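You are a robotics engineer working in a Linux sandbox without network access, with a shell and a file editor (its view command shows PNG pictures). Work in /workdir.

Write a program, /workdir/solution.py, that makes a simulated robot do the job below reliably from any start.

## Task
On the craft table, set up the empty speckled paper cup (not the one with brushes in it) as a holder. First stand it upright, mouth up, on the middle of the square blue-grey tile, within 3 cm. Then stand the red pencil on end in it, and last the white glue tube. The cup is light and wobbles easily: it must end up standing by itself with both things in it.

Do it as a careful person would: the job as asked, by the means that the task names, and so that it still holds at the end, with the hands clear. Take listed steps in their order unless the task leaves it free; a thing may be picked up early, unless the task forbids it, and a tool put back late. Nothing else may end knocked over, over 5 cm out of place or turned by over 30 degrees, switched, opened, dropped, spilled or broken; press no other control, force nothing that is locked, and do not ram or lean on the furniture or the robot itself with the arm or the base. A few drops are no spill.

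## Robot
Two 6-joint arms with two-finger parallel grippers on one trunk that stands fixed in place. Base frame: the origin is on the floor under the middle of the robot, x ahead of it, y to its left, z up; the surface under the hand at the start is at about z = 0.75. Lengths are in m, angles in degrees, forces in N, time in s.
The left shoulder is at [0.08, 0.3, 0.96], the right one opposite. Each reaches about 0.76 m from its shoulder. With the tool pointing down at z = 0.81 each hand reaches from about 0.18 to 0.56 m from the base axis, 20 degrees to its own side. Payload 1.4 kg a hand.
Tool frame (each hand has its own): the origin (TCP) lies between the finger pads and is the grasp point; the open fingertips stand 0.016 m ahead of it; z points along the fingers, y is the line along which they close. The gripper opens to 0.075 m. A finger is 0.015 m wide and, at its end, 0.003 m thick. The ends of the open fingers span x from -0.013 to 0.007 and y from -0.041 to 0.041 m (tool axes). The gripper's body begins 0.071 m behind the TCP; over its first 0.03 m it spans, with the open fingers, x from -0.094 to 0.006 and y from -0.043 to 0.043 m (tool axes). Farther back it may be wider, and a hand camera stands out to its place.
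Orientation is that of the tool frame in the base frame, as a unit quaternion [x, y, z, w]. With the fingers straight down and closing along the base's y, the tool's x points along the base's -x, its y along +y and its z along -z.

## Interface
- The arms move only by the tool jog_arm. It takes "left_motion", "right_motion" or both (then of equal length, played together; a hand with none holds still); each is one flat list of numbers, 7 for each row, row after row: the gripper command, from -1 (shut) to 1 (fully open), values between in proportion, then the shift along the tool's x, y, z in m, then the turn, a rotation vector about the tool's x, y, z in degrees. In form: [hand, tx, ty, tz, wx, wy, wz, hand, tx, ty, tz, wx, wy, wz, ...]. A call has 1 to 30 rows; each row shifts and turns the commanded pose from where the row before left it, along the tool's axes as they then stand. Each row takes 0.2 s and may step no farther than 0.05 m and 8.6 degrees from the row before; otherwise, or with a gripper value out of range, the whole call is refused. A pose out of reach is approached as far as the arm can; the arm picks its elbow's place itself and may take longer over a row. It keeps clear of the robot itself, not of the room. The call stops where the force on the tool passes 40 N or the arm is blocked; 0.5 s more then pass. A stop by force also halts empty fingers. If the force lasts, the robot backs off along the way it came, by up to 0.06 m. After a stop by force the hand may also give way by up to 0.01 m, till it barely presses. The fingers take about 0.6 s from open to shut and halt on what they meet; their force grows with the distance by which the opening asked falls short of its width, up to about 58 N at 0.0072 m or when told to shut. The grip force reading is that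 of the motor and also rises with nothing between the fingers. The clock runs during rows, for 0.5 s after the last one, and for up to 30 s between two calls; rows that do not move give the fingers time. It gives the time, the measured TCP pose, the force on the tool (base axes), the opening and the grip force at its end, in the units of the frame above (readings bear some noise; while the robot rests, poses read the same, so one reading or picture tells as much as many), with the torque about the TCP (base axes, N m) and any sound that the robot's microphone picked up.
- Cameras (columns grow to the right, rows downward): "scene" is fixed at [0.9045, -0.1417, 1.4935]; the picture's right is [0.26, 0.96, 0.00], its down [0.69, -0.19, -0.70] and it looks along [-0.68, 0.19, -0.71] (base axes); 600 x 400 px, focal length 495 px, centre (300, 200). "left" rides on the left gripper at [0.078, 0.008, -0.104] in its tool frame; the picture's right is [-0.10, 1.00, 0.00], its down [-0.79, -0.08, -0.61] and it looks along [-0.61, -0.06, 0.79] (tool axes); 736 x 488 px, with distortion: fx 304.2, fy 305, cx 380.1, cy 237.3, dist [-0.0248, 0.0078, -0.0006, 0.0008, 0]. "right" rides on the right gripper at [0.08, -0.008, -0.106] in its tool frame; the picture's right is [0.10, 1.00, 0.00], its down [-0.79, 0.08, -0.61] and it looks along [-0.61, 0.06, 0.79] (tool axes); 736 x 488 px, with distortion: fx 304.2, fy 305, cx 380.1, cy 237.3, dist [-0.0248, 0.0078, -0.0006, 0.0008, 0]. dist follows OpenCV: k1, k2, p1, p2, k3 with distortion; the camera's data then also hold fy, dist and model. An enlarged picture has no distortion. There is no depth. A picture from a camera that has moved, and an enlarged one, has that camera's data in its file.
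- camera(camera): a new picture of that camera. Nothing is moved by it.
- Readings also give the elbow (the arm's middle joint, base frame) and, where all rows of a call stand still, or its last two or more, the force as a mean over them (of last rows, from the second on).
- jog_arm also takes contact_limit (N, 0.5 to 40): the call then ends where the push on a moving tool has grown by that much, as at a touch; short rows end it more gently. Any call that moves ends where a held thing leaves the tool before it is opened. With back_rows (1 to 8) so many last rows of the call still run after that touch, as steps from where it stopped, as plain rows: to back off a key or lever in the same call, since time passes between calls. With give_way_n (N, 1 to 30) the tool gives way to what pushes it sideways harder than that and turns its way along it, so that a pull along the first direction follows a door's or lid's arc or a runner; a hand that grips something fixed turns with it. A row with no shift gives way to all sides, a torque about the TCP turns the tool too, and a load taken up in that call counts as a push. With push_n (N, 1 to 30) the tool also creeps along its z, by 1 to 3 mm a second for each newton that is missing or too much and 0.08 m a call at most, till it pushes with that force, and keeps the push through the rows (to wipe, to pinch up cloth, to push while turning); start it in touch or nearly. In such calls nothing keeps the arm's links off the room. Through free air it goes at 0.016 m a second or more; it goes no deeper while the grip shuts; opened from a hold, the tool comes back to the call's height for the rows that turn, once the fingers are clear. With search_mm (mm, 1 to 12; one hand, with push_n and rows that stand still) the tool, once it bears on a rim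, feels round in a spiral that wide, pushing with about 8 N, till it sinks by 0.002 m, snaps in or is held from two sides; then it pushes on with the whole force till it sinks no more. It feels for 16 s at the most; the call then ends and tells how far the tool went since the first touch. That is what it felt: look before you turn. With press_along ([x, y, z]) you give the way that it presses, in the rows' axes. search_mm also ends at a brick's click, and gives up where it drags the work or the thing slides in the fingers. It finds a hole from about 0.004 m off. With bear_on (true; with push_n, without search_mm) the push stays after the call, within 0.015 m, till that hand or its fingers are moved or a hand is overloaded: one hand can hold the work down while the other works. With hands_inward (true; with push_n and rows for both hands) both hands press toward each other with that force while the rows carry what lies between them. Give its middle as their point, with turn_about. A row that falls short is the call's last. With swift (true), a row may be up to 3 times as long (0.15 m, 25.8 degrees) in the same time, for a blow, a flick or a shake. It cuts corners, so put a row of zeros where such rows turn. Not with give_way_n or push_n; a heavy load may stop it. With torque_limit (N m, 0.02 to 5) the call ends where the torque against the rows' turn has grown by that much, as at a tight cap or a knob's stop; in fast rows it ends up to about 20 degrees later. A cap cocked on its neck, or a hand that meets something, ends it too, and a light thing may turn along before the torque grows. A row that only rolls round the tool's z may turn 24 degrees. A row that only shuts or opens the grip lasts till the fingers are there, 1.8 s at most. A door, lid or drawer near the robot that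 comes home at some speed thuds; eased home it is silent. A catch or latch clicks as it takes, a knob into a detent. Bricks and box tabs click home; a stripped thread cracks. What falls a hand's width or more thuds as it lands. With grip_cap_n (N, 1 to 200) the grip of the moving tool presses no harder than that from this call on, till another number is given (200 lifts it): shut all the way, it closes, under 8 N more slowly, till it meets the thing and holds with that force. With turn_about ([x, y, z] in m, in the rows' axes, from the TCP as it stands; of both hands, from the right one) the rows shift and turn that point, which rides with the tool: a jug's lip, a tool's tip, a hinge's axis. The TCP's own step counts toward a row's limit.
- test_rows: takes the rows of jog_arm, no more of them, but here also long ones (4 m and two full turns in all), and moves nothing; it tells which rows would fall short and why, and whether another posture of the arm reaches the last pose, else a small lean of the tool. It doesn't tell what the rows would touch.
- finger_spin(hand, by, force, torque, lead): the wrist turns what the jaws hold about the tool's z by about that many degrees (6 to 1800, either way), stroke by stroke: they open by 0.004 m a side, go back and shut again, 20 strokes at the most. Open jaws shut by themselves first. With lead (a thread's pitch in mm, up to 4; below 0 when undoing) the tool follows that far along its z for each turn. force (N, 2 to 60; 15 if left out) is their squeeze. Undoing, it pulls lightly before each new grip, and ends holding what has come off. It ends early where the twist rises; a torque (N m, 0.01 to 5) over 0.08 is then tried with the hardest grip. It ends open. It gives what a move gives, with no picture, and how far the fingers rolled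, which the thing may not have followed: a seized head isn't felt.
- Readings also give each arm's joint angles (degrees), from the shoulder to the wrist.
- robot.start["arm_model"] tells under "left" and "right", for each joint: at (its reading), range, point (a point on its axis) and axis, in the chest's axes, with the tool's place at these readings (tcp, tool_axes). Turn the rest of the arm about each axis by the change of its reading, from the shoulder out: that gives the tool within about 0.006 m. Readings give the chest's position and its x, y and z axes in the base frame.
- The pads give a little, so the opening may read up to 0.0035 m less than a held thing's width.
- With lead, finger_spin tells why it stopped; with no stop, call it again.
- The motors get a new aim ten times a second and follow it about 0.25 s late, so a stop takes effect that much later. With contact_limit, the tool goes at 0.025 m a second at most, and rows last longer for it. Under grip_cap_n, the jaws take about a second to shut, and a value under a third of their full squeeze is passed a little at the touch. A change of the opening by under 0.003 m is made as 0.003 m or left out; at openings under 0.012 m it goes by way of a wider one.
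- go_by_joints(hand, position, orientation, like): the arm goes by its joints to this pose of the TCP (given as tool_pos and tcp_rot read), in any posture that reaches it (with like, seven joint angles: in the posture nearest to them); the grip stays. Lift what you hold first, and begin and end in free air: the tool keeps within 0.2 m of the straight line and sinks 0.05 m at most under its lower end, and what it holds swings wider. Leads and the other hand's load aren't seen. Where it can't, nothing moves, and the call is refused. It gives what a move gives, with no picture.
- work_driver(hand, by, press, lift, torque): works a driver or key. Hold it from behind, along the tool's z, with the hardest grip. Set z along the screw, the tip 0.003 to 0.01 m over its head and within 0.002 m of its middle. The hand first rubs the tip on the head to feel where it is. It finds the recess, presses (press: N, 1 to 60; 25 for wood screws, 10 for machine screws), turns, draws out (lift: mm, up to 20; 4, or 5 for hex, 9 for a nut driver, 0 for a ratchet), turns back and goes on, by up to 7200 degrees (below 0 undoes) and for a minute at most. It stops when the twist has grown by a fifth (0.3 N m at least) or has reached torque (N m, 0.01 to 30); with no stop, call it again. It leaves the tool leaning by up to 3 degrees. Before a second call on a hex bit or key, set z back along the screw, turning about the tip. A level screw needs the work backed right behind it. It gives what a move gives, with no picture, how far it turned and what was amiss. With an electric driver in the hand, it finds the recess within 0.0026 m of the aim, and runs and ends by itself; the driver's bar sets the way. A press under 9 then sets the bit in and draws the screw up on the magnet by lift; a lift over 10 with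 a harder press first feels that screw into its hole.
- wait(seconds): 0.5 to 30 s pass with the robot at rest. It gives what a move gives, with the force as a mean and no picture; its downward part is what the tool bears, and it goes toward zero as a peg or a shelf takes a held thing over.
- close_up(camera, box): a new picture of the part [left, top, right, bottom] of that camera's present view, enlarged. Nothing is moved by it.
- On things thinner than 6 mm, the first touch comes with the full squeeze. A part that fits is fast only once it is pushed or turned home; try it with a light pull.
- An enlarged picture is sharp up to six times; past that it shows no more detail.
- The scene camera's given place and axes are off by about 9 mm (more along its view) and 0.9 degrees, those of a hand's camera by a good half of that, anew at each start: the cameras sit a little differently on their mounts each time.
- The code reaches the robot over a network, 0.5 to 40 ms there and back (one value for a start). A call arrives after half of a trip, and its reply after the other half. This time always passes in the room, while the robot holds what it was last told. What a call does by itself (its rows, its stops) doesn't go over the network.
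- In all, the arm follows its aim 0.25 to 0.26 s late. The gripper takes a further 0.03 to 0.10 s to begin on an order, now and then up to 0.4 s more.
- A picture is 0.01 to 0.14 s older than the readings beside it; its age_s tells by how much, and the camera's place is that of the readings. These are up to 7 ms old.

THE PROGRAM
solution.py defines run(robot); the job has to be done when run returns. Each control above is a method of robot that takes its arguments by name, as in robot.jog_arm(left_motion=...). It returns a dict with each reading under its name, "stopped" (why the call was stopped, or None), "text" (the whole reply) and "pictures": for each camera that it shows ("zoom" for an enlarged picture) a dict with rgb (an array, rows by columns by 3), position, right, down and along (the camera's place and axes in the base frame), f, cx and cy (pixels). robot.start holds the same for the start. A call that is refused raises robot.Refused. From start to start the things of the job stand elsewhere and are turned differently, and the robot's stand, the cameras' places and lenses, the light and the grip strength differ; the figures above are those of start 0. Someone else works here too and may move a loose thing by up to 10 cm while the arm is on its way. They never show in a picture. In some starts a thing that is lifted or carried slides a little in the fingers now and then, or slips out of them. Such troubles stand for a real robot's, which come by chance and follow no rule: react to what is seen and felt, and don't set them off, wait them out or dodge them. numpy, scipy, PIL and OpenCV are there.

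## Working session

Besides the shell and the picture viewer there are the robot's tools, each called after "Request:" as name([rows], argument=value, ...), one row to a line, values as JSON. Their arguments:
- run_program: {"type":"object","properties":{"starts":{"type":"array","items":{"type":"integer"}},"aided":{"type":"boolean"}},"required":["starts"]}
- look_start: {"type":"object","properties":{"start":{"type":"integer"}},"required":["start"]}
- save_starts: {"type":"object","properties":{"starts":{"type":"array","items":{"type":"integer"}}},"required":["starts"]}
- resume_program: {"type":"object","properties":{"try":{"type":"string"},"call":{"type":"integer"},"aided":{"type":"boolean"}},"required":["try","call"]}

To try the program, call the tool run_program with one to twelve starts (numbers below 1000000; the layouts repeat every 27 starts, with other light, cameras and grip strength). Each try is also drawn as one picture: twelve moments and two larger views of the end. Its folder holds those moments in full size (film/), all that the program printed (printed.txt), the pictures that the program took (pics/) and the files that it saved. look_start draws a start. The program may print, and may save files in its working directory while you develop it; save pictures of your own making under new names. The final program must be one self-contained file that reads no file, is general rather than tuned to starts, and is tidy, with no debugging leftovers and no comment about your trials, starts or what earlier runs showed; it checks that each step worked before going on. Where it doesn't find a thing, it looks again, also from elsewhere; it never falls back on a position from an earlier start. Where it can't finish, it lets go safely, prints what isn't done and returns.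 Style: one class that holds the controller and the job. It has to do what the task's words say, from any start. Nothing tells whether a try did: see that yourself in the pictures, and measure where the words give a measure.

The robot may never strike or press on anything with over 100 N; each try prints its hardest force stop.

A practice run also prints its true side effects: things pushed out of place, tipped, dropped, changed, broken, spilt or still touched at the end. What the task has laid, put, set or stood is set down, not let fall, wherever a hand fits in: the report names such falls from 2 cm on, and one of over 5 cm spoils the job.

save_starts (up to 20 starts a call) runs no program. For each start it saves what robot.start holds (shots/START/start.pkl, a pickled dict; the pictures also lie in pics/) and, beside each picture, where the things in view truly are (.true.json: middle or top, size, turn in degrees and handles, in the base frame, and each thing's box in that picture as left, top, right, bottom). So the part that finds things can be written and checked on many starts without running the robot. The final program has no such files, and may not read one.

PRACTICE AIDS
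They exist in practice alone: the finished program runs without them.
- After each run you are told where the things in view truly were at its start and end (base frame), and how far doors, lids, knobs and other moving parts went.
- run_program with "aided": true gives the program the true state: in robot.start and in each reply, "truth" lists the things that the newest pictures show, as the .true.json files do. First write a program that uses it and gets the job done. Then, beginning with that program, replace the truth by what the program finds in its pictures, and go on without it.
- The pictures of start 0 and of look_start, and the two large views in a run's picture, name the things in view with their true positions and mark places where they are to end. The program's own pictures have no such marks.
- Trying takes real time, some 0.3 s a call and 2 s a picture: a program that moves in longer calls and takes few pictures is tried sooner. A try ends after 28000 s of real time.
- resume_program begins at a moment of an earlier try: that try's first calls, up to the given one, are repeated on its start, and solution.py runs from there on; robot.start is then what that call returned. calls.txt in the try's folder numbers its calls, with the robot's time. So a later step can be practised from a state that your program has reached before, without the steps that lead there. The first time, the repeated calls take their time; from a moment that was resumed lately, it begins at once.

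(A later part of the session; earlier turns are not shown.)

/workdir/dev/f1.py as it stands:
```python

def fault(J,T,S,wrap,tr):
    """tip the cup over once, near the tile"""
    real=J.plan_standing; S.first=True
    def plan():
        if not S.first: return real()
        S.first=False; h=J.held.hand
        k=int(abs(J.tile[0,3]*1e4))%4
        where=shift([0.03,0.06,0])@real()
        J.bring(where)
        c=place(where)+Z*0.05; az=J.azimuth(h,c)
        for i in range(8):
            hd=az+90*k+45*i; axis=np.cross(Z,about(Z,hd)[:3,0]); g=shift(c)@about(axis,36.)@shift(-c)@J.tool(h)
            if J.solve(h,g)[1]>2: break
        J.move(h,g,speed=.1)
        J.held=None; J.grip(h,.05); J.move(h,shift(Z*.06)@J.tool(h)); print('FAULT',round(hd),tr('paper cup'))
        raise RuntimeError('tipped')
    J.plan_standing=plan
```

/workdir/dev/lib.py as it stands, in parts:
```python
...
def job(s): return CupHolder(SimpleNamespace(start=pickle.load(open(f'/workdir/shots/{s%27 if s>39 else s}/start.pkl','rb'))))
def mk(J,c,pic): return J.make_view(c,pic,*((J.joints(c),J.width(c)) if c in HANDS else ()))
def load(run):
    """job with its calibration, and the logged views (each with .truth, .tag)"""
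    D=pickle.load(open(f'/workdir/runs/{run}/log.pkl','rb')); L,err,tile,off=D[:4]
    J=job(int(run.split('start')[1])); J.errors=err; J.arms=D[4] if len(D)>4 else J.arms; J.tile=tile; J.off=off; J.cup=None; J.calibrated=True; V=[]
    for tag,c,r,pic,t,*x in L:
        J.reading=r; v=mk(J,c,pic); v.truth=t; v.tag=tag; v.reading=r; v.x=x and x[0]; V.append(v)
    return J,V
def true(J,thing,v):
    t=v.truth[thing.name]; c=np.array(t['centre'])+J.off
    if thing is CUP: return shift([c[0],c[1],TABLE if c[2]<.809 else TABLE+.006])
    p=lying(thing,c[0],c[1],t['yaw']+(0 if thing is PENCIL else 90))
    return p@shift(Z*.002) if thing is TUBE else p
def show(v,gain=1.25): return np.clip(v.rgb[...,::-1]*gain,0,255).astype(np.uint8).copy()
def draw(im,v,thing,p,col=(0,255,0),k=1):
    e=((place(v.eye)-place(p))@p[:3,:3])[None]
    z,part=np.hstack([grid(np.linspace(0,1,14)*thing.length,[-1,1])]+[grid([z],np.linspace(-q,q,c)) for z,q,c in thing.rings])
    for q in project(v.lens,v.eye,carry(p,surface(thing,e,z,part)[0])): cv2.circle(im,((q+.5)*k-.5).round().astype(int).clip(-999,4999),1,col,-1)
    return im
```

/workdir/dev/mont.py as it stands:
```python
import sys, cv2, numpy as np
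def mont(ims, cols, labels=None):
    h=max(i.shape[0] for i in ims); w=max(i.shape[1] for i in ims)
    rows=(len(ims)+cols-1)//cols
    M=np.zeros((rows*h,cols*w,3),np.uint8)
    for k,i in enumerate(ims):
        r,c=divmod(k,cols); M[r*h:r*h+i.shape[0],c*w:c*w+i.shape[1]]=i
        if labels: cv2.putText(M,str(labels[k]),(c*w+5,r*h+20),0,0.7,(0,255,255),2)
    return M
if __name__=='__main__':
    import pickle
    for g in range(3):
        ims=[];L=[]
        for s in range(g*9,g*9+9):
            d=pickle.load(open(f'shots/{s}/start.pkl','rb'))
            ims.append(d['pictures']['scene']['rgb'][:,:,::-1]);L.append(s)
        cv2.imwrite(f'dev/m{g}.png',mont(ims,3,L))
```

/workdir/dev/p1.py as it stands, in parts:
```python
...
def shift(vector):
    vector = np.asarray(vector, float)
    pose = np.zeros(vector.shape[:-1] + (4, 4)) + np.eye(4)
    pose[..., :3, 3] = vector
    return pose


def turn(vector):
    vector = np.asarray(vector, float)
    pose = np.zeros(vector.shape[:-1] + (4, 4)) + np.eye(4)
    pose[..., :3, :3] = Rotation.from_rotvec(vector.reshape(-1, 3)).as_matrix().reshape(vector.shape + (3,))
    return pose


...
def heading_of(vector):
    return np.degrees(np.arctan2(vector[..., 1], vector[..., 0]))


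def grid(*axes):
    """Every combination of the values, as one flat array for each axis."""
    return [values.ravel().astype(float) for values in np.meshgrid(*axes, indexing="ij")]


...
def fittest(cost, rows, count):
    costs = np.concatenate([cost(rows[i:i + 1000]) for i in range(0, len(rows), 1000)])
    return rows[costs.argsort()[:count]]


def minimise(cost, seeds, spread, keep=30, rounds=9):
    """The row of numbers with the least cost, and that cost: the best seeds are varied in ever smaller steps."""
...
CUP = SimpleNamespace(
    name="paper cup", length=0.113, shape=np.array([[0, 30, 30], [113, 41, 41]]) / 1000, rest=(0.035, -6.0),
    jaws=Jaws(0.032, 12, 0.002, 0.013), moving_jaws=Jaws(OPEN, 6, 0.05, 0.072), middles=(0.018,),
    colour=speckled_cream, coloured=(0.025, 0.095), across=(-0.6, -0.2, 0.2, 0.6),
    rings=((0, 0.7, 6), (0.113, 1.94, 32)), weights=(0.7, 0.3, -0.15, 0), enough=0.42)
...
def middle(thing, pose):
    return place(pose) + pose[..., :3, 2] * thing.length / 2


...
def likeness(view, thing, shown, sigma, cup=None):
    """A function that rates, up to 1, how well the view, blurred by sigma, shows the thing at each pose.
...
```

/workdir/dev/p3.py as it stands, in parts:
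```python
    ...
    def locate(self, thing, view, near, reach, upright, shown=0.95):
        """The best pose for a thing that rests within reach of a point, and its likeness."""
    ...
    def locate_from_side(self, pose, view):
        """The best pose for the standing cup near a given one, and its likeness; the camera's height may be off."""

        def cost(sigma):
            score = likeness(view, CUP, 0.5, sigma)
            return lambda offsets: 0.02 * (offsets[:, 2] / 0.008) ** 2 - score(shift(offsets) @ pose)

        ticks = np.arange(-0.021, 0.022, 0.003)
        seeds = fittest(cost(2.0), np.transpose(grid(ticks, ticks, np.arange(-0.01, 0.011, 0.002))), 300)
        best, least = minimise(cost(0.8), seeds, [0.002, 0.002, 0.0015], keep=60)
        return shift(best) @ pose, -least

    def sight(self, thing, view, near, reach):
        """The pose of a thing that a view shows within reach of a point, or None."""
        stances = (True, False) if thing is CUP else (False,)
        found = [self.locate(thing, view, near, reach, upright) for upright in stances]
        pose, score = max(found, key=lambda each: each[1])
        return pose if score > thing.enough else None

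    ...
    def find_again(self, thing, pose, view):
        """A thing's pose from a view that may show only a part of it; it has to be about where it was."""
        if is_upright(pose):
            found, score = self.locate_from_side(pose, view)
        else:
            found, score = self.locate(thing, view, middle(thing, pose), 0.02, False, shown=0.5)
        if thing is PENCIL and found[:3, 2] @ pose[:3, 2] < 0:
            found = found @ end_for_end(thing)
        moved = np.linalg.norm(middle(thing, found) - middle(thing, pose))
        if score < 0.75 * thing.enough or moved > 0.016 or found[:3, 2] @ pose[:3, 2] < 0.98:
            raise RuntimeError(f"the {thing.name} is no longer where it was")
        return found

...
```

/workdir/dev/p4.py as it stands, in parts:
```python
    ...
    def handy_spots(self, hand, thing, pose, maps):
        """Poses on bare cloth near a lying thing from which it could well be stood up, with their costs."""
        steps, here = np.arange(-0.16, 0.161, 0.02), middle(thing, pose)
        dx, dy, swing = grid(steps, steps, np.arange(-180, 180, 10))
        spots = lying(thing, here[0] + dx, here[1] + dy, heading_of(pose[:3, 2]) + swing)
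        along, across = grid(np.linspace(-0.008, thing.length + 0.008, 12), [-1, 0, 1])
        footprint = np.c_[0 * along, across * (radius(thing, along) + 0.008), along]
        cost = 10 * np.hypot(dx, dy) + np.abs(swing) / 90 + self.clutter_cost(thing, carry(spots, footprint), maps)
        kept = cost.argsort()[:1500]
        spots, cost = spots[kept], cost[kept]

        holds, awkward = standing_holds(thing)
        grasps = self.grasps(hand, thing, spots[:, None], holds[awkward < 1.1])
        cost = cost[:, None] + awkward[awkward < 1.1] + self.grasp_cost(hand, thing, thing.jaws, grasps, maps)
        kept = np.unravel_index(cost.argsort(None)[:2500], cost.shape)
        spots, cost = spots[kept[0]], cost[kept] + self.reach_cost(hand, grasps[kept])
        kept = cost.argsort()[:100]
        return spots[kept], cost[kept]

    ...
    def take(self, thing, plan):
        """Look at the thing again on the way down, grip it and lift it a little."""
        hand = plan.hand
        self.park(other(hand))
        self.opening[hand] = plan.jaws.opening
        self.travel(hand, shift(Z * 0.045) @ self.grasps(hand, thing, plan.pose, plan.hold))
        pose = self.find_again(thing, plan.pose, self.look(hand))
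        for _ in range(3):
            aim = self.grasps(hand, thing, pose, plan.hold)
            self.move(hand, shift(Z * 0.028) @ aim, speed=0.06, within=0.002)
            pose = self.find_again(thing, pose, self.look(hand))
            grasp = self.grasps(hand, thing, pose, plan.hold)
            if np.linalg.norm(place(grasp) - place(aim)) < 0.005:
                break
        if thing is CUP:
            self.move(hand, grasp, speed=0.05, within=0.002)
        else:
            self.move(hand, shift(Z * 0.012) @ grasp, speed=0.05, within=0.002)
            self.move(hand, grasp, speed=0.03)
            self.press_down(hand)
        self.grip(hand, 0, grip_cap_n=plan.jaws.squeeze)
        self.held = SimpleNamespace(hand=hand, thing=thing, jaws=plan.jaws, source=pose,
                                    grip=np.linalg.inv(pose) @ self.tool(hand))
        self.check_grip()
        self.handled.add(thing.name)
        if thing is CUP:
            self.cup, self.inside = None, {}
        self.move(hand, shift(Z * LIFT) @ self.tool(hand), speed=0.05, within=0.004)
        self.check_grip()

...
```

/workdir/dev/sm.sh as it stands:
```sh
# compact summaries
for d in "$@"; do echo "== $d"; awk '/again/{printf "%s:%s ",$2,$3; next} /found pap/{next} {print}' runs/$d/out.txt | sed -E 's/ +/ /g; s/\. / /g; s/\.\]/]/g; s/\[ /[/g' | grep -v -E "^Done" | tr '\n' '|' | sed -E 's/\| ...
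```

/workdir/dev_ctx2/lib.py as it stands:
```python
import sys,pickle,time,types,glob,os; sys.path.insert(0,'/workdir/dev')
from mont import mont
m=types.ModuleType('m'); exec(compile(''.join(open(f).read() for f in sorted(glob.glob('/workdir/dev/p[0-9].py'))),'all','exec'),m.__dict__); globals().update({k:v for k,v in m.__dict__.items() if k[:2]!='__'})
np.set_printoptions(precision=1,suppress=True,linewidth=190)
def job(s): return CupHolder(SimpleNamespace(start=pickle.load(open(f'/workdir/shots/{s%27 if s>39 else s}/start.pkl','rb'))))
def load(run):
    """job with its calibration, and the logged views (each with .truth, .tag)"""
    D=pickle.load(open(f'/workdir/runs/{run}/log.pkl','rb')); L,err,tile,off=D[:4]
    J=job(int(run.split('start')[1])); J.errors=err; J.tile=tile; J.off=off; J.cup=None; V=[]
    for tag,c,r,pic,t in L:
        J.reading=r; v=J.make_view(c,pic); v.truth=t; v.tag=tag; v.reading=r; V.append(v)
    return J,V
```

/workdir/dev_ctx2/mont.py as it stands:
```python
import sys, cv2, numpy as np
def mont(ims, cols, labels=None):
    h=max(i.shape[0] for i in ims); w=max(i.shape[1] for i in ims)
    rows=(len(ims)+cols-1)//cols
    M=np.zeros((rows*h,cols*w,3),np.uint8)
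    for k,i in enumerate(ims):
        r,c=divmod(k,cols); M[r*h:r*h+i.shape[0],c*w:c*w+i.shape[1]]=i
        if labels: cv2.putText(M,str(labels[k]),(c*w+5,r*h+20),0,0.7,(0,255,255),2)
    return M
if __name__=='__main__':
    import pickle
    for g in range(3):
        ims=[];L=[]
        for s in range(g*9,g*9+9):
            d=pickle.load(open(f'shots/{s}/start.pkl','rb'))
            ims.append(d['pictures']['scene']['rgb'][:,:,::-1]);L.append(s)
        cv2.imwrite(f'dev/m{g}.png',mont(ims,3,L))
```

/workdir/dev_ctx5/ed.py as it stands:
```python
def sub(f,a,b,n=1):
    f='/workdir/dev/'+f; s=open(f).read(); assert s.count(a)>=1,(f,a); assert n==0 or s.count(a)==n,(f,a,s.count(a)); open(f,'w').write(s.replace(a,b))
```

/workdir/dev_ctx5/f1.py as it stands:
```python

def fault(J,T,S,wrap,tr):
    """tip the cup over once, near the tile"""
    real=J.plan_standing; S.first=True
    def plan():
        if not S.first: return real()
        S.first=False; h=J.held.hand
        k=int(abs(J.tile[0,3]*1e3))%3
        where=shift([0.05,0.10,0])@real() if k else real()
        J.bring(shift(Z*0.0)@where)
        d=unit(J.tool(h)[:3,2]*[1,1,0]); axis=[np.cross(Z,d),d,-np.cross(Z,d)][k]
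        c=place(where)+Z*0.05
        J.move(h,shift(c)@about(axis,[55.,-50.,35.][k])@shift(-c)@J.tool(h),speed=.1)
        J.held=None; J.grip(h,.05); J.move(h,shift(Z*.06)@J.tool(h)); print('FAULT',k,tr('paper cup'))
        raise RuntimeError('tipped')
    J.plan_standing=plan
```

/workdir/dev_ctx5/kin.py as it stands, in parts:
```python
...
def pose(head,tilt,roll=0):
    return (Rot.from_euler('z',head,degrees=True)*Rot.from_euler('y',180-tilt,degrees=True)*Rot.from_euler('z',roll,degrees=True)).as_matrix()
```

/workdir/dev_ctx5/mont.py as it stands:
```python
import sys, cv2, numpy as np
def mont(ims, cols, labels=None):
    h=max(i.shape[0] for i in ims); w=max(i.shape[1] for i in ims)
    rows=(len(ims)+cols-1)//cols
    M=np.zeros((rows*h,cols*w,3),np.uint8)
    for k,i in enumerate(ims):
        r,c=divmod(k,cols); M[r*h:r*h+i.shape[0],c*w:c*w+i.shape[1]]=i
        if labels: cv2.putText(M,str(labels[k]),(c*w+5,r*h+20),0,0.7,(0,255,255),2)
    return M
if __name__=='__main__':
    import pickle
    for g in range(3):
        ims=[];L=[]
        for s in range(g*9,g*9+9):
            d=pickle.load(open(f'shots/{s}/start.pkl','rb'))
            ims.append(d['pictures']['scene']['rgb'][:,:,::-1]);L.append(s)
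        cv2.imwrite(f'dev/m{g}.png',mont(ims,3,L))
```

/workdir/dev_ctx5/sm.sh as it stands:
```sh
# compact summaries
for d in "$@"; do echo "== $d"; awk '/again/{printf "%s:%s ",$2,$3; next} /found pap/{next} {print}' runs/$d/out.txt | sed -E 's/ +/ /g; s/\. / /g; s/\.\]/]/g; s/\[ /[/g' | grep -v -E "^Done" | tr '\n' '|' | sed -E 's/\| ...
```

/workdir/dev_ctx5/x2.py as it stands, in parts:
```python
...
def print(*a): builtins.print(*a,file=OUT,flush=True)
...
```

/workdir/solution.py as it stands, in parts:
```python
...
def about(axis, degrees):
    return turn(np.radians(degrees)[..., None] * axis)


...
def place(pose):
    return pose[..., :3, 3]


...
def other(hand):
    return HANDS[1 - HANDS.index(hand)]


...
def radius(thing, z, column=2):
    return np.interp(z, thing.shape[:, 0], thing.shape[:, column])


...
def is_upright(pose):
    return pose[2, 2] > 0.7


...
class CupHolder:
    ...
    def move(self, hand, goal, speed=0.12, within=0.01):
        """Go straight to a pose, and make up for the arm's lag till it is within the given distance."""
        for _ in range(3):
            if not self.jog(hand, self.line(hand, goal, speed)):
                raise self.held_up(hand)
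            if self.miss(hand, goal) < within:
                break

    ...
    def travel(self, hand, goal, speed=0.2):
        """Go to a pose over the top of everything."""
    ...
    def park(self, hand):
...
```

```bash
cd /workdir; for s in 1 3 9 13; do bash dev/sm.sh 024_start$s | cut -c1-420 | head -12; done; grep "found pap" runs/024_start3/out.txt | head -8;  grep "found pap" runs/024_start13/out.txt | head -5
```

```text
== 024_start1
cal 0.72 [2.8 0.7 0 ]| plan l 0.1 [0 38 108] [77 -7 -64]|pap:0.55 pap:0.66 took 0.0062 [-3 -2 -3]| low|FAULT 239 pap [464 68 812] y-99 t0
Trouble: tipped.| plan l 0.0 [0 38 108] [77 -7 -64]|pap:0.55 pap:0.64 took 0.0062 [-2 -1 -3]| low| 31 grip 0.54 [0 1 -0 1 -0 -1 0] [-3 -2 -1]
36 found pen 0.91 [384 198 754] [-9 3 0] | plan l 0.0 [-11 0 128] [98 0 -21]|pen:0.95 pen:0.94 took 0.0062 [-13 -5 0]| 41 grip 0.87 [-0 4 1 -0 1 1 0] [-3 -1 -3]|pap:0.64 entry [2 -2 0 -0 65 -1] 0.0 pen [448 -14 846] y143 t76| 45 in pen 0.83 [-1 0 3] cup [2 -0 -0]
47 found glu 0.56 [444 -149 756] [1 -2 0] | plan r 16.8 [-11 0 45] [97 0 26] [364 -209 756] 53.0|glu:0.63 glu:0.63 took 0.0195 [-2 0 1]| low
51 found glu 0.62 [365 -208 756] [-2 -2 0] | plan r 4.7 [-10 0 91] [96 0 -28]|glu:0.68 glu:0.67 took 0.0164 [-2 1 1]
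Trouble: the right arm did not get where it was sent (stopped in row 4 (right hand): the held thing left the tool; the commanded pose is now the measured one).| 58 in pen 0.83 [-1 -1 3] glu 0.26 cup [2 -0 -0]
60 found glu 0.60 [371 -199 756] [-2 -3 0] | plan r 5.5 [-11 0 90] [98 0 -17]|glu:0.74 glu:0.76 took 0.016 [-4 2 1]| 65 grip 0.46 [0 -2 -4 1 1 1 -2] [-4 -2 5]|pap:0.51 entry [-14 -8 13 4 60 0] 3.3 glu [429 10 814] y-42 t23| 69 in pen 0.77 [-3 2 2] glu 0.60 [0 -1 6] cup [2 0 -0]|pap [423 0 812] y-105 t0 pen [448 -14 846] y145 t76 glu [429 10 814] y-42 t23|
== 024_start3
cal 0.81 [6.1 -0.6 0 ]| plan l 0.3 [0 38 108] [77 -7 -64]|pap:0.51 pap:0.60 took 0.0062 [-2 5 -5]| low|FAULT 188 pap [320 43 791] y-87 t85
Trouble: tipped.| plan l 8.6 [0 0 18] [97 0 -26] [365 43 785] 55.0|pap:0.59 pap:0.61 took 0.053 [-5 -1 0]| low| plan l 0.8 [0 38 108] [77 -7 -64]|pap:0.62 Trouble: the paper cup is no longer where it was.| TILE MOVED [356.2 -17.1 756 ]| plan l 1.6 [0 38 108] [77 -7 -64]|pap:0.56 pap:0.46 pap:0.42 pap:0.42 Trouble: the left arm did not get where it was sent (it lags).| TILE MOVED [358.5 -41.7 756 ]| plan l 7.3 [0 0 18
== 024_start9
cal 0.83 [4.9 2.7 0 ]| plan l 0.3 [0 38 108] [77 -7 -64]|pap:0.61 pap:0.63 took 0.0055 [-3 -1 -1]| low|FAULT -29 pap [395 108 812] y-101 t0
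Trouble: tipped.| plan l 0.2 [0 38 108] [77 -7 -64]|pap:0.58 pap:0.62 took 0.0065 [0 -1 -1]| low| 26 grip 0.60 [2 1 -1 1 -1 -0 1] [-2 -1 0]
31 found pen 0.91 [566 209 754] [-9 0 0] | plan l 5.5 [-11 -0 88] [97 -0 -26] [546 229 754] -121.0|pen:0.91 pen:0.87 took 0.0065 [-10 -5 1]| low
35 found pen 0.91 [546 235 754] [-7 -2 0] | plan l 0.9 [-11 0 140] [98 0 -21]|pen:0.88 pen:0.87 took 0.0062 [-9 -4 1]| 40 grip 0.84 [-0 5 1 -0 2 0 0] [3 -1 6]|pap:0.59 entry [2 -2 -0 0 65 0] 0.0 pen [396 23 845] y-39 t73| 44 in pen 0.85 [3 -4 2] cup [7 -2 -0]
47 found glu 0.59 [442 -151 756] [-4 -6 0] | plan r 12.0 [-11 0 45] [97 0 26] [382 -191 756] 73.0|glu:0.66 glu:0.63 took 0.0199 [-6 -3 1]| low
51 found glu 0.59 [385 -194 756] [-7 -6 0] | plan r 3.2 [-10 0 92] [93 0 -37]|glu:0.64 glu:0.66 took 0.0161 [-7 -1 1]| 56 grip 0.47 [-2 1 2 -0 5 -1 -1] [1 1 4]|pap:0.56 entry [-15 -7 9 -1 51 4] 1.9 glu [379 43 811] y-57 t30| 60 in pen 0.72 [1 -1 1] glu 0.68 [1 1 6] cup [6 -1 -0]|pap [376 40 812] y-110 t0 pen [400 26 845] y-34 t73 glu [379 43 811] y-57 t30|
== 024_start13
cal 0.66 [5.1 0.3 0 ]| plan l 0.4 [0 38 108] [77 -7 -64]|pap:0.60 pap:0.64 took 0.0063 [-4 0 -2]| low|FAULT 238 pap [456 82 812] y-97 t14
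Trouble: tipped.
Trouble: the paper cup is nowhere to be seen.
Trouble: the paper cup is nowhere to be seen.
Trouble: the paper cup is nowhere to be seen.
Trouble: the paper cup is nowhere to be seen.
Trouble: the paper cup is nowhere to be seen.
Trouble: the paper cup is nowhere to be seen.
Trouble: the paper cup is nowhere to be seen.
Trouble: the paper cup is nowhere to be seen.
Trouble: the paper cup is nowhere to be seen.
12 found pap 0.69 [605  22 806] [-3  5  0] 
20 found pap 0.70 [325  43 791] [-1  0  0] LYING
24 found pap 0.56 [369  52 791] [-2  0  0] LYING
29 found pap 0.57 [375  25 791] [-1  1 -1] LYING
37 found pap 0.53 [398 -35 791] [ 0 -1  0] LYING
42 found pap 0.53 [398 -35 791] [0 0 0] LYING
47 found pap 0.53 [398 -35 791] [0 0 0] LYING
52 found pap 0.53 [398 -35 791] [0 0 0] LYING
12 found pap 0.70 [605 -29 806] [-2  2  0] 
```

View /workdir/runs/024_start3/film.png

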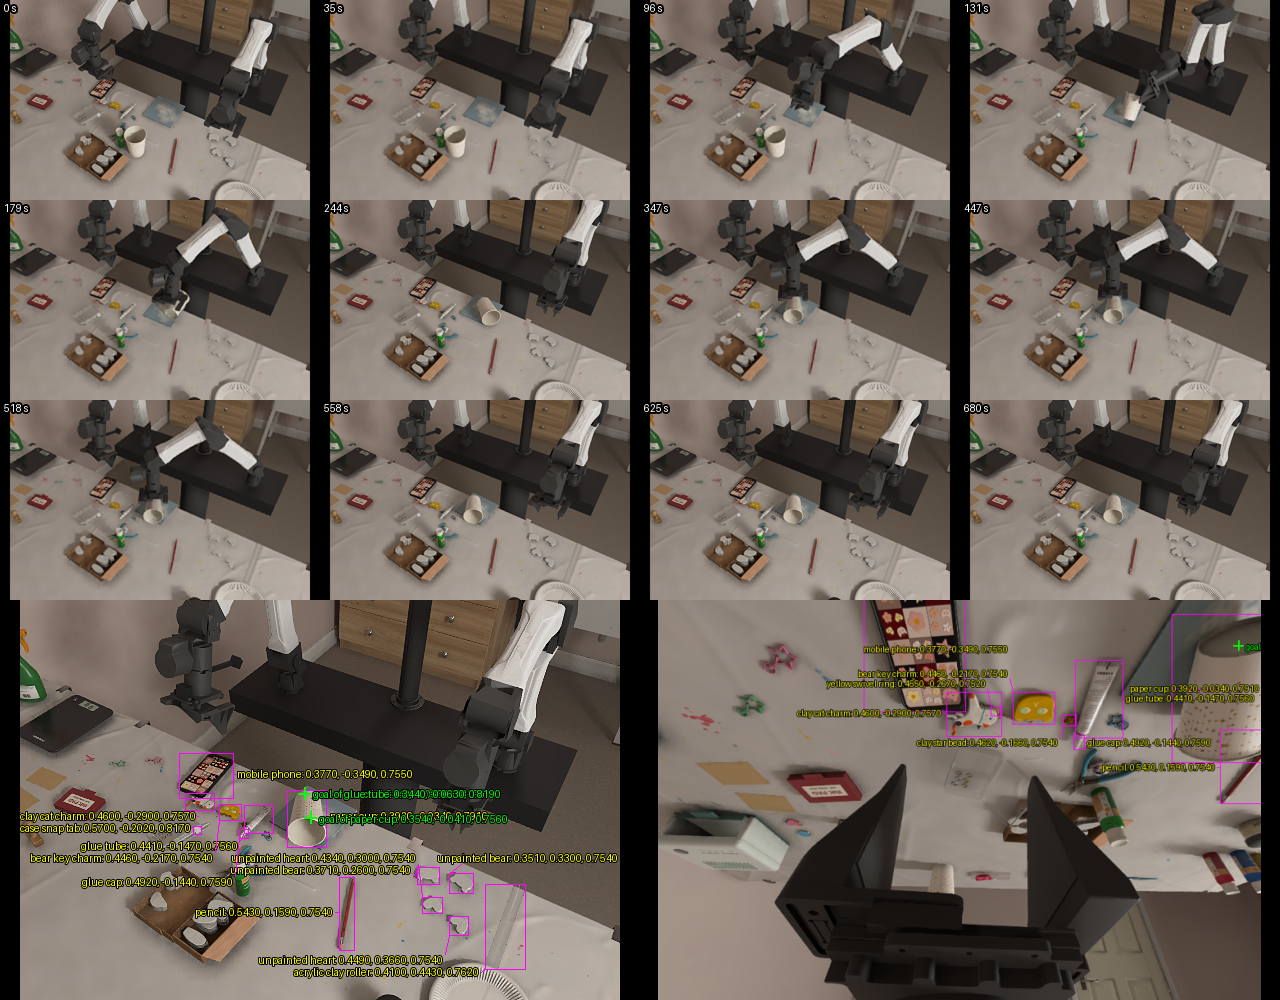

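```bash
cd /workdir; grep -v wait runs/024_start3/trace.txt | awk '$2>=20 && $2<=27' | cut -c1-120; cat > dev/t44.py <<'E'
from lib import *
D=pickle.load(open('/workdir/runs/024_start13/log.pkl','rb')); L=D[0]
J=job(13); J.errors=D[1]; J.tile=D[2]; J.off=D[3]; J.arms=D[4]; J.calibrated=True
n=0
for i,(tag,c,r,pic,t,*x) in list(enumerate(L))[16:30]:
    if c=='scene' or 'paper cup' not in t: continue
    J.reading=r; v=mk(J,c,pic); near=np.array([.456,.082,.8])
    a=J.locate(CUP,v,near,.1,True); b=J.locate(CUP,v,near,.1,False)
    def poses(val):
        tilt=np.linalg.norm(val[:,2:4],axis=1)
        return shift(np.c_[val[:,:2],CUP.shape[0,1]*np.sin(tilt)])@a[0]@turn(np.c_[val[:,2:4],0*tilt])
    def cost(s):
        sc=likeness(v,CUP,.95,s); return lambda val:-sc(poses(val))
    tk=np.arange(-.03,.031,.006); tt=np.arange(-.3,.31,.06); t0=time.time()
    best,least=minimise(cost(.8),fittest(cost(2.),np.transpose(grid(tk,tk,tt,tt)),300),[.003,.003,.03,.03])
    p=poses(best[None])[0]
    print(i,c,f'{a[1]:.2f} {b[1]:.2f} tilt {-least:.2f}',np.degrees(best[2:]),(middle(CUP,p)-J.off-t['paper cup']['centre'])*1e3,f'{time.time()-t0:.1f}')
    if not n: cv2.imwrite('dev/m0.png',draw(show(v),v,CUP,p)[:330,100:640]); n=1
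E
python dev/t44.py
```

```text
75 20 pre 177.9 l 17 [364  45 836] 0.075 [-1.6, 1.3, 2.0] pap [320  43 791] y-87 t85 pen [543 159 754] y-159 t0 glu [ 44
78 21 pre 180.5 l 3 [361  46 815] 0.075 [0.2, 0.7, 1.1] pap [320  43 791] y-87 t85 pen [543 159 754] y-159 t0 glu [ 441 
81 22 pre 183.6 l 5 [358  45 785] 0.075 [-0.1, 0.1, 1.7] pap [320  43 791] y-87 t85 pen [543 159 754] y-159 t0 glu [ 441
82 22 pre 184.3 l 1 [358  45 784] 0.075 [0.1, 0.5, -0.8] pap [320  43 791] y-87 t85 pen [543 159 754] y-159 t0 glu [ 441
83 22 pre 185.1 l 1 [359  46 784] 0.075 [-2.9, 2.4, 0.1] pap [320  43 791] y-87 t85 pen [543 159 754] y-159 t0 glu [ 441
84 22 pre 186.8 l 3 [360  46 786] 0.0583 [-0.2, 0.6, 3.3] pap [320  43 791] y-87 t84 pen [543 159 754] y-159 t0 glu [ 44
85 22 pre 188.3 l 5 [357  48 805] 0.0528 [0.0, -0.1, -1.6] pap [316  45 809] y-86 t85 pen [543 159 754] y-159 t0 glu [ 4
86 22 pre 189.2 l 2 [360  45 813] 0.053 [-1.6, 2.1, -2.0] pap [320  43 818] y-86 t86 pen [543 159 754] y-159 t0 glu [ 44
87 22 held 196.7 l 30 [350  17 813] 0.0528 [3.8, -2.9, -0.6] pap [356  64 816] y169 t86 pen [543 159 754] y-159 t0 glu [
88 22 held 199.6 l 12 [348  11 812] 0.0528 [3.4, -2.8, -1.0] pap [370  52 813] y146 t88 pen [543 159 754] y-159 t0 glu [
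89 22 held 200.3 l 1 [344  12 808] 0.0528 [5.6, -4.5, -0.5] pap [367  52 809] y145 t89 pen [543 159 754] y-159 t0 glu [ 
90 22 held 202.4 l 8 [346   6 788] 0.0528 [0.0, -0.2, 2.8] pap [369  46 791] y143 t84 pen [543 159 754] y-159 t0 glu [ 4
91 22 held 203.6 l 3 [346   6 788] 0.0528 [-0.4, 0.3, 4.7] pap [370  46 791] y143 t84 pen [543 159 754] y-159 t0 glu [ 4
92 22 held 204.7 l 3 [347   6 782] 0.0528 [-3.1, 1.1, 6.1] pap [370  46 791] y143 t84 pen [543 159 754] y-159 t0 glu [ 4
93 22 held 206.0 l 3 [342  11 775] 0.0748 [-1.4, 1.3, 4.2] pap [370  46 791] y143 t84 pen [543 159 754] y-159 t0 glu [ 4
94 22 held 207.8 l 6 [337  17 809] 0.0748 [-0.9, 0.1, -1.9] pap [365  52 791] y138 t84 pen [543 159 754] y-159 t0 glu [ 
95 22 held 208.7 l 2 [342  12 826] 0.0748 [4.1, -4.2, -3.3] pap [365  52 791] y138 t84 pen [543 159 754] y-159 t0 glu [ 
96 22 find 212.6 l 16 [310  84 987] 0.0227 [3.8, -5.6, 2.5] pap [365  52 791] y138 t84 pen [543 159 754] y-159 t0 glu [ 
100 23 find 222.8 l 28 [320  94 973] 0.0136 [3.1, -3.2, 2.3] pap [365  52 791] y138 t84 pen [543 159 754] y-159 t0 glu [
104 24 pre 230.4 l 15 [373 115 847] 0.0317 [0.8, -0.7, 2.3] pap [365  51 791] y138 t84 pen [543 159 754] y-159 t0 glu [ 
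107 25 pre 233.2 l 4 [369 110 840] 0.0319 [0.3, 1.5, 7.9] pap [364  49 788] y138 t83 pen [543 159 754] y-159 t0 glu [ 44
108 25 pre 234.3 l 3 [367 112 833] 0.0317 [2.5, 2.6, 8.5] pap [363  51 786] y139 t85 pen [543 159 754] y-159 t0 glu [ 44
109 25 pre 235.3 l 2 [357 120 823] 0.0315 [-0.6, 3.7, 9.1] pap [359  48 786] y147 t90 pen [543 159 754] y-159 t0 glu [ 4
113 26 pre 243.0 l 23 [377 297 940] 0.0317 [6.0, -0.8, 0.5] pap [370  25 792] y138 t84 pen [543 159 754] y-159 t0 glu [ 
114 26 pre 243.7 l 1 [375 305 947] 0.0317 [-0.6, -0.6, 0.3] pap [370  25 792] y138 t84 pen [543 159 754] y-159 t0 glu [ 
116 27 find 249.7 l 16 [308  74 984] 0.0128 [1.8, -0.2, 0.2] pap [370  25 792] y138 t84 pen [543 159 754] y-159 t0 glu [
16 left 0.13 0.20 tilt 0.52 [-21.6   2.6] [  7.3 -76.8   7.6] 0.3
17 left 0.31 0.48 tilt 0.74 [-24.1 -21.4] [-25.9  18.5   1.8] 0.3
18 left 0.36 0.36 tilt 0.68 [-13.2  -0.2] [ 0.1 -1.2 -0.1] 0.3
19 right 0.25 0.44 tilt 0.33 [24.1 -0.9] [ -87.1 -106.1    7.8] 0.3
20 left 0.27 0.40 tilt 0.74 [-15.7   2.4] [-89.3 -36.1   6.6] 0.3
21 left 0.25 0.27 tilt 0.68 [-4.2  4.1] [ 4.1 -4.6 -2.7] 0.3
22 left 0.24 0.31 tilt 0.31 [6.6 2.1] [-51.  -90.5   3.7] 0.3
23 left 0.48 0.32 tilt 0.75 [-12.8  -0.1] [-4.7  9.4 -0.3] 0.3
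24 left 0.35 0.49 tilt 0.75 [-14.7  -8.6] [-8.2  5.6  0.8] 0.3
25 left 0.27 0.45 tilt 0.73 [-25.2   4. ] [-89.2 -31.4   7.9] 0.3
26 left 0.35 0.43 tilt 0.45 [-13.6  -1.7] [-0.1 -2.1 -0. ] 0.3
27 right 0.16 0.32 tilt 0.24 [20.  21.5] [  7.6 -73.8   8. ] 0.3
28 left 0.19 0.32 tilt 0.25 [-19.4 -18.8] [-65.9   6.6   2. ] 0.3
29 right 0.08 0.11 tilt 0.26 [ 23.8 -15.3] [-113.8 -163.9    8. ] 0.3
```

View /workdir/dev/m0.png

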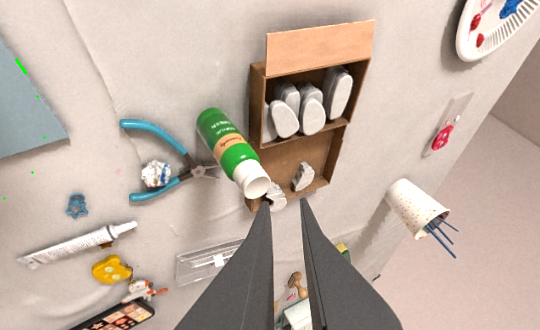

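```bash
cd /workdir; cat > /tmp/e.py <<'E'
import sys; sys.path.insert(0,'/workdir/dev')
from ed import sub
sub('p4.py','''        hand = plan.hand
        self.park(other(hand))
        self.opening[hand] = plan.jaws.opening
        self.travel(hand, shift(Z * 0.045) @ self.grasps''','''        hand = plan.hand
        back = plan.pose[:3, 2] if thing is CUP and plan.spot is None else Z  # a finger enters the cup by its mouth
        self.park(other(hand))
        self.opening[hand] = plan.jaws.opening
        self.travel(hand, shift(back * 0.045) @ self.grasps''')
sub('p4.py','self.move(hand, shift(Z * 0.028) @ aim','self.move(hand, shift(back * 0.028) @ aim')
sub('p4.py','"""Look at the thing again on the way down, grip it','"""Look at the thing again on the way to it, grip it')
sub('p4.py','footprint = np.c_[0 * along, across','footprint = np.c_[radius(thing, along, 1), across')
sub('f1.py','about(axis,36.)','about(axis,48.)')
sub('f1.py',"k=int(abs(J.tile[0,3]*1e4))%4","k=2")
sub('f1.py',"hd=az+90*k+45*i","hd=az+180+[0,45,-45,90,-90,135,-135,180][i]")
sub('f1.py',"shift([0.03,0.06,0])","shift([0.02,0.09,0])")
sub('lib.py',"def mk(","def mk(")
E
python /tmp/e.py; awk 'length>120' dev/p*.py; cat dev/p[0-9].py dev/x4.py dev/f1.py > solution.py
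```

```text
(no output)
```

Request:
run_program(starts=[1,3,4], aided=true)

```text
start 1: the program ran to its end; ended at 600 s after 245 calls; force stops 0; side effects: cup tipped; picture: runs/025_start1/film.png
truly, at the start (base frame, m): paper cup middle [0.602, 0.018, 0.806], turned -90.0 degrees; work tile top [0.42, 0.0, 0.756], turned -90.0 degrees; pencil middle [0.391, 0.195, 0.754], turned -174.0 degrees; glue tube middle [0.441, -0.147, 0.756], turned -86.0 degrees; mobile phone middle [0.377, -0.349, 0.755], turned -83.0 degrees; clay cat charm middle [0.46, -0.29, 0.757], turned -90.0 degrees; unpainted heart middle [0.434, 0.3, 0.754], turned -80.0 degrees; unpainted bear middle [0.371, 0.26, 0.754], turned -75.0 degrees; unpainted bear middle [0.351, 0.33, 0.754], turned -110.0 degrees; yellow swivel ring middle [0.455, -0.267, 0.752], turned to -0.0 degrees (shut -100.0, open 100.0); phone side button middle [0.412, -0.384, 0.755], slid to -0.0 (shut 0.0, open 0.001); unpainted heart middle [0.449, 0.366, 0.754], turned -125.0 degrees; bear key charm middle [0.446, -0.217, 0.754], turned -90.0 degrees; acrylic clay roller middle [0.41, 0.443, 0.762], turned -87.0 degrees; clay star bead middle [0.462, -0.166, 0.754], turned -91.0 degrees; case snap tab middle [0.57, -0.202, 0.817], turned to -0.0 degrees (shut 0.0, open 25.0)
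truly, at the end (base frame, m): paper cup middle [0.397, 0.062, 0.791], turned -33.0 degrees; work tile top [0.42, 0.0, 0.756], turned -90.0 degrees; pencil middle [0.391, 0.195, 0.754], turned -174.0 degrees; glue tube middle [0.441, -0.147, 0.756], turned -86.0 degrees; unpainted bear middle [0.351, 0.33, 0.754], turned -110.0 degrees; unpainted bear middle [0.371, 0.26, 0.754], turned -75.0 degrees; mobile phone middle [0.377, -0.349, 0.755], turned -83.0 degrees; unpainted heart middle [0.434, 0.3, 0.754], turned -80.0 degrees; clay cat charm middle [0.46, -0.29, 0.757], turned -90.0 degrees; phone side button middle [0.412, -0.384, 0.755], slid to -0.0 (shut 0.0, open 0.001); yellow swivel ring middle [0.455, -0.267, 0.752], turned to -0.0 degrees (shut -100.0, open 100.0); unpainted heart middle [0.449, 0.366, 0.754], turned -125.0 degrees; bear key charm middle [0.446, -0.217, 0.754], turned -90.0 degrees; acrylic clay roller middle [0.41, 0.443, 0.762], turned -87.0 degrees; clay star bead middle [0.462, -0.166, 0.754], turned -91.0 degrees; case snap tab middle [0.57, -0.202, 0.817], turned to -0.0 degrees (shut 0.0, open 25.0)
truly, parts that move: yellow swivel ring turns from -100 (shut) to 100 (open) degrees: -0 at the start, -0 to -0 on the way, -0 at the end; phone side button slides from 0 (shut) to 1 (open) mm: -0 at the start, -0 to -0 on the way, -0 at the end; case snap tab turns from 0 (shut) to 25 (open) degrees: -0 at the start, -0 to -0 on the way, -0 at the end; blue clasp gate turns from 0 (shut) to 28 (open) degrees: -0 at the start, -0 to -0 on the way, -0 at the end; blue swivel ring turns from 0 (shut) to 360 (open) degrees: -0 at the start, -0 to -0 on the way, -0 at the end; case lid turns from 0 (shut) to 136 (open) degrees: 136.2 at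 the start, 136.2 to 136.2 on the way, 136.2 at the end; box flap turns from 178 (shut) to 0 (open) degrees: -0 at the start, -0 to -0 on the way, -0 at the end; pliers handle turns from 0 (shut) to 34 (open) degrees: -0 at the start, -0 to -0 on the way, -0 at the end

start 3: the program ran to its end; ended at 563 s after 272 calls; force stops 0; side effects: none; picture: runs/025_start3/film.png
truly, at the start (base frame, m): paper cup middle [0.602, 0.018, 0.806], turned -90.0 degrees; work tile top [0.351, -0.002, 0.756], turned 3.0 degrees; pencil middle [0.543, 0.159, 0.754], turned -159.0 degrees; glue tube middle [0.441, -0.147, 0.756], turned -86.0 degrees; mobile phone middle [0.377, -0.349, 0.755], turned -83.0 degrees; unpainted heart middle [0.434, 0.3, 0.754], turned -80.0 degrees; clay cat charm middle [0.46, -0.29, 0.757], turned -90.0 degrees; unpainted bear middle [0.371, 0.26, 0.754], turned -75.0 degrees; unpainted bear middle [0.351, 0.33, 0.754], turned -110.0 degrees; yellow swivel ring middle [0.455, -0.267, 0.752], turned to -0.0 degrees (shut -100.0, open 100.0); unpainted heart middle [0.449, 0.366, 0.754], turned -125.0 degrees; bear key charm middle [0.446, -0.217, 0.754], turned -90.0 degrees; acrylic clay roller middle [0.41, 0.443, 0.762], turned -87.0 degrees; clay star bead middle [0.462, -0.166, 0.754], turned -91.0 degrees; case snap tab middle [0.57, -0.202, 0.817], turned to -0.0 degrees (shut 0.0, open 25.0); findings case middle [0.566, -0.289, 0.758], turned -15.0 degrees
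truly, at the end (base frame, m): paper cup middle [0.36, -0.004, 0.812], turned -31.0 degrees; work tile top [0.351, -0.002, 0.756], turned 3.0 degrees; pencil middle [0.376, -0.025, 0.845], turned -46.0 degrees; glue tube middle [0.363, -0.001, 0.811], turned -74.0 degrees; unpainted bear middle [0.371, 0.26, 0.754], turned -75.0 degrees; unpainted bear middle [0.351, 0.33, 0.754], turned -110.0 degrees; mobile phone middle [0.377, -0.349, 0.755], turned -83.0 degrees; unpainted heart middle [0.434, 0.3, 0.754], turned -80.0 degrees; clay cat charm middle [0.46, -0.29, 0.757], turned -90.0 degrees; yellow swivel ring middle [0.455, -0.267, 0.752], turned to -0.0 degrees (shut -100.0, open 100.0); bear key charm middle [0.446, -0.217, 0.754], turned -90.0 degrees; unpainted heart middle [0.449, 0.366, 0.754], turned -125.0 degrees; acrylic clay roller middle [0.41, 0.443, 0.762], turned -87.0 degrees; clay star bead middle [0.462, -0.166, 0.754], turned -91.0 degrees; case snap tab middle [0.57, -0.202, 0.817], turned to -0.0 degrees (shut 0.0, open 25.0); case lid middle [0.583, -0.226, 0.786], turned to 136.2 degrees (shut 0.0, open 136.0)
truly, parts that move: yellow swivel ring turns from -100 (shut) to 100 (open) degrees: -0 at the start, -0 to -0 on the way, -0 at the end; case snap tab turns from 0 (shut) to 25 (open) degrees: -0 at the start, -0 to -0 on the way, -0 at the end; blue clasp gate turns from 0 (shut) to 28 (open) degrees: -0 at the start, -0 to -0 on the way, -0 at the end; blue swivel ring turns from 0 (shut) to 360 (open) degrees: -0 at the start, -0 to -0 on the way, -0 at the end; pliers handle turns from 0 (shut) to 34 (open) degrees: -0 at the start, -0 to -0 on the way, -0 at the end; case lid turns from 0 (shut) to 136 (open) degrees: 136.2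 at the start, 136.2 to 136.2 on the way, 136.2 at the end; box flap turns from 178 (shut) to 0 (open) degrees: -0 at the start, -0 to -0 on the way, -0 at the end; chain link turns from -100 (shut) to 100 (open) degrees: -0 at the start, -0 to -0 on the way, -0 at the end

start 4: the program ran to its end; ended at 531 s after 260 calls; force stops 0; side effects: none; picture: runs/025_start4/film.png
truly, at the start (base frame, m): paper cup middle [0.552, 0.068, 0.806], turned -90.0 degrees; work tile top [0.37, 0.05, 0.756], turned -90.0 degrees; pencil middle [0.481, 0.293, 0.754], turned -10.0 degrees; glue tube middle [0.391, -0.097, 0.756], turned -86.0 degrees; phone side button middle [0.362, -0.334, 0.755], slid to -0.0 (shut 0.0, open 0.001); clay cat charm middle [0.41, -0.24, 0.757], turned -90.0 degrees; unpainted heart middle [0.384, 0.35, 0.754], turned -80.0 degrees; mobile phone middle [0.327, -0.299, 0.755], turned -83.0 degrees; unpainted bear middle [0.321, 0.31, 0.754], turned -75.0 degrees; yellow swivel ring middle [0.405, -0.217, 0.752], turned to -0.0 degrees (shut -100.0, open 100.0); unpainted heart middle [0.399, 0.416, 0.754], turned -125.0 degrees; bear key charm middle [0.396, -0.167, 0.754], turned -90.0 degrees; findings case middle [0.516, -0.239, 0.758], turned -15.0 degrees; jump ring middle [0.523, -0.259, 0.752], turned -30.0 degrees; jump ring middle [0.528, -0.242, 0.752], turned -90.0 degrees; jump ring middle [0.537, -0.261, 0.752], turned -10.0 degrees
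truly, at the end (base frame, m): paper cup middle [0.381, 0.051, 0.812], turned 57.0 degrees; pencil middle [0.403, 0.035, 0.846], turned -44.0 degrees; glue tube middle [0.383, 0.055, 0.811], turned -52.0 degrees; phone side button middle [0.362, -0.334, 0.755], slid to -0.0 (shut 0.0, open 0.001); mobile phone middle [0.327, -0.299, 0.755], turned -83.0 degrees; clay cat charm middle [0.41, -0.24, 0.757], turned -90.0 degrees; unpainted heart middle [0.384, 0.35, 0.754], turned -80.0 degrees; unpainted bear middle [0.321, 0.31, 0.754], turned -75.0 degrees; yellow swivel ring middle [0.405, -0.217, 0.752], turned to -0.0 degrees (shut -100.0, open 100.0); unpainted bear middle [0.301, 0.38, 0.754], turned -110.0 degrees; unpainted heart middle [0.399, 0.416, 0.754], turned -125.0 degrees; bear key charm middle [0.396, -0.167, 0.754], turned -90.0 degrees; case snap tab middle [0.52, -0.152, 0.817], turned to -0.0 degrees (shut 0.0, open 25.0); findings case middle [0.516, -0.239, 0.758], turned -15.0 degrees; star key clasp middle [0.35, -0.449, 0.752], turned -90.0 degrees; jump ring middle [0.528, -0.242, 0.752], turned -90.0 degrees
truly, parts that move: phone side button slides from 0 (shut) to 1 (open) mm: -0 at the start, -0 to -0 on the way, -0 at the end; yellow swivel ring turns from -100 (shut) to 100 (open) degrees: -0 at the start, -0 to -0 on the way, -0 at the end; blue clasp gate turns from 0 (shut) to 28 (open) degrees: -0 at the start, -0 to -0 on the way, -0 at the end; blue swivel ring turns from 0 (shut) to 360 (open) degrees: -0 at the start, -0 to -0 on the way, -0 at the end; case snap tab turns from 0 (shut) to 25 (open) degrees: -0 at the start, -0 to -0 on the way, -0 at the end; case lid turns from 0 (shut) to 136 (open) degrees: 136.2 at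 the start, 136.2 to 136.2 on the way, 136.2 at the end; box flap turns from 178 (shut) to 0 (open) degrees: -0 at the start, -0 to -0 on the way, -0 at the end; pliers handle turns from 0 (shut) to 34 (open) degrees: -0 at the start, -0 to -0 on the way, -0 at the end
```

```bash
cd /workdir; for s in 1 3 4; do echo == $s; sed -n '/FAULT/,/found pen/p' runs/025_start$s/out.txt | head -19 | sed -E 's/ +/ /g; s/\. / /g' | tr '\n' '|'; echo; done
```

```text
== 1
FAULT 241 pap [401 59 792] y-33 t84|Trouble: tipped.|23 found pap 0.74 [399 64 791] [-1 2 0] LYING| plan l 8.7 [ 0 -38 108.] [ 85 6 -53.]|Trouble: the paper cup is no longer where it was.|27 found pap 0.74 [399 64 791] [-1 2 0] LYING| plan l 9.1 [ 0 -38 108.] [ 85 6 -53.]|Trouble: the paper cup is no longer where it was.|31 found pap 0.74 [399 64 791] [-1 2 0] LYING| plan l 9.3 [ 0 -38 108.] [ 85 6 -53.]|Trouble: the paper cup is no longer where it was.|35 found pap 0.74 [398 64 791] [-2 2 0] LYING| plan l 9.4 [ 0 -38 108.] [ 85 6 -53.]|Trouble: the paper cup is no longer where it was.|39 found pap 0.74 [399 65 791] [-1 2 0] LYING| plan l 9.3 [ 0 -38 108.] [ 85 6 -53.]|Trouble: the paper cup is no longer where it was.|43 found pap 0.74 [399 64 791] [-1 1 0] LYING| plan l 9.3 [ 0 -38 108.] [ 85 6 -53.]|
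== 3
FAULT 236 pap [342 18 792] y-58 t84|Trouble: tipped.|21 found pap 0.78 [347 18 791] [ 0 0 -1] LYING| plan l 8.1 [ 0 38 108.] [ 85 -6 -53.]| again pap 0.49 [ 1 -3 0.]| again pap 0.58 [0 1 0.]| took 0.0075 [-1 1 0]| HIGH| 27 grip 0.58 [ 0 1 -0 2 -7 -1 1.] [-1 -2 0]|30 found pap 0.65 [361 0 812] [0 0 0] |32 found pen 0.92 [539 162 754] [-9 2 0] |
== 4
FAULT 244 pap [329 111 792] y-31 t84|Trouble: tipped.|25 found pap 0.65 [326 116 791] [1 1 0] LYING| plan l 7.4 [ 0 38 108.] [ 85 -6 -53.]| again pap 0.52 [-2 -4 0.]| again pap 0.66 [1 0 0.]| took 0.0062 [ 1 -3 0]| HIGH| 31 grip 0.52 [ 2 -0 -6 2 0 -1 -2.] [-3 -1 0]|34 found pap 0.66 [378 54 812] [-1 0 0] |36 found pen 0.92 [483 296 754] [1 2 0] |
```

```bash
cd /workdir; cat > dev/t45.py <<'E'
from lib import *
D=pickle.load(open('/workdir/runs/025_start1/log.pkl','rb')); L=D[0]
J=job(1); J.errors=D[1]; J.tile=D[2]; J.off=D[3]; J.arms=D[4]; J.calibrated=True
def V(i):
    J.reading=L[i][2]; return mk(J,L[i][1],L[i][3])
p=J.sight(CUP,V(22),np.array([.4,.06,.79]),.1); v=V(23)
print(middle(CUP,p)*1e3,heading_of(p[:3,2]))
q,s=J.locate(CUP,v,middle(CUP,p),.02,False,shown=.5); print(middle(CUP,q)*1e3,heading_of(q[:3,2]),s,likeness(v,CUP,.5,.8)(p[None]))
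im=draw(draw(show(v),v,CUP,p),v,CUP,q,(0,0,255))
cv2.imwrite('dev/m0.png',im[:400,80:680])
E
python dev/t45.py
```

```text
[398.8  64.2 791. ] -123.45934058721755
[407.7  39.7 791. ] 141.08983337011378 0.5831631994694327 [0.1]
```

View /workdir/dev/m0.png

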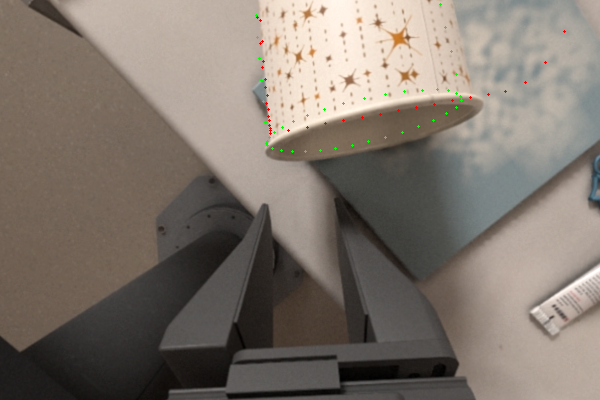

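```bash
cd /workdir; cat > /tmp/e.py <<'E'
import sys; sys.path.insert(0,'/workdir/dev')
from ed import sub
sub('p3.py','''        if is_upright(pose):
            found, score = self.locate_from_side(pose, view)''','''        if thing is CUP:
            found, score = self.locate_from_side(pose, view)''')
sub('p3.py','The best pose for the standing cup near a given one','The best pose for the cup near a given one')
E
python /tmp/e.py; cat > dev/t45.py <<'E'
from lib import *
for run,s,i0,ii in (('025_start1',1,22,(23,27)),('025_start3',3,20,(21,22)),('025_start4',4,24,(25,26)),('024_start3',3,19,(20,21))):
    D=pickle.load(open(f'/workdir/runs/{run}/log.pkl','rb')); L=D[0]
    J=job(s); J.errors=D[1]; J.tile=D[2]; J.off=D[3]; J.arms=D[4]; J.calibrated=True
    def V(i):
        J.reading=L[i][2]; return mk(J,L[i][1],L[i][3])
    p=J.sight(CUP,V(i0),np.array([.37,.06,.79]),.1)
    for i in ii:
        q,sc=J.locate_from_side(p,V(i)); print(run,i,(place(q)-place(p))*1e3,round(sc,2))
E
python dev/t45.py; cat dev/p[0-9].py dev/x4.py > solution.py; grep -n "self.views\|J.views" solution.py
```

```text
025_start1 23 [-1.2 -5.5 10.2] 0.56
025_start1 27 [-1.3 -6.1 10.8] 0.53
025_start3 21 [ 1.2 -3.1  6.3] 0.52
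025_start3 22 [ 1.4 -3.6  7.2] 0.63
025_start4 25 [-1.5 -4.3  7.2] 0.53
025_start4 26 [-0.7 -3.5  1.8] 0.65
024_start3 20 [-6.7  0.5  7.1] 0.59
024_start3 21 [-4.6 -0.1  5.7] 0.6
```

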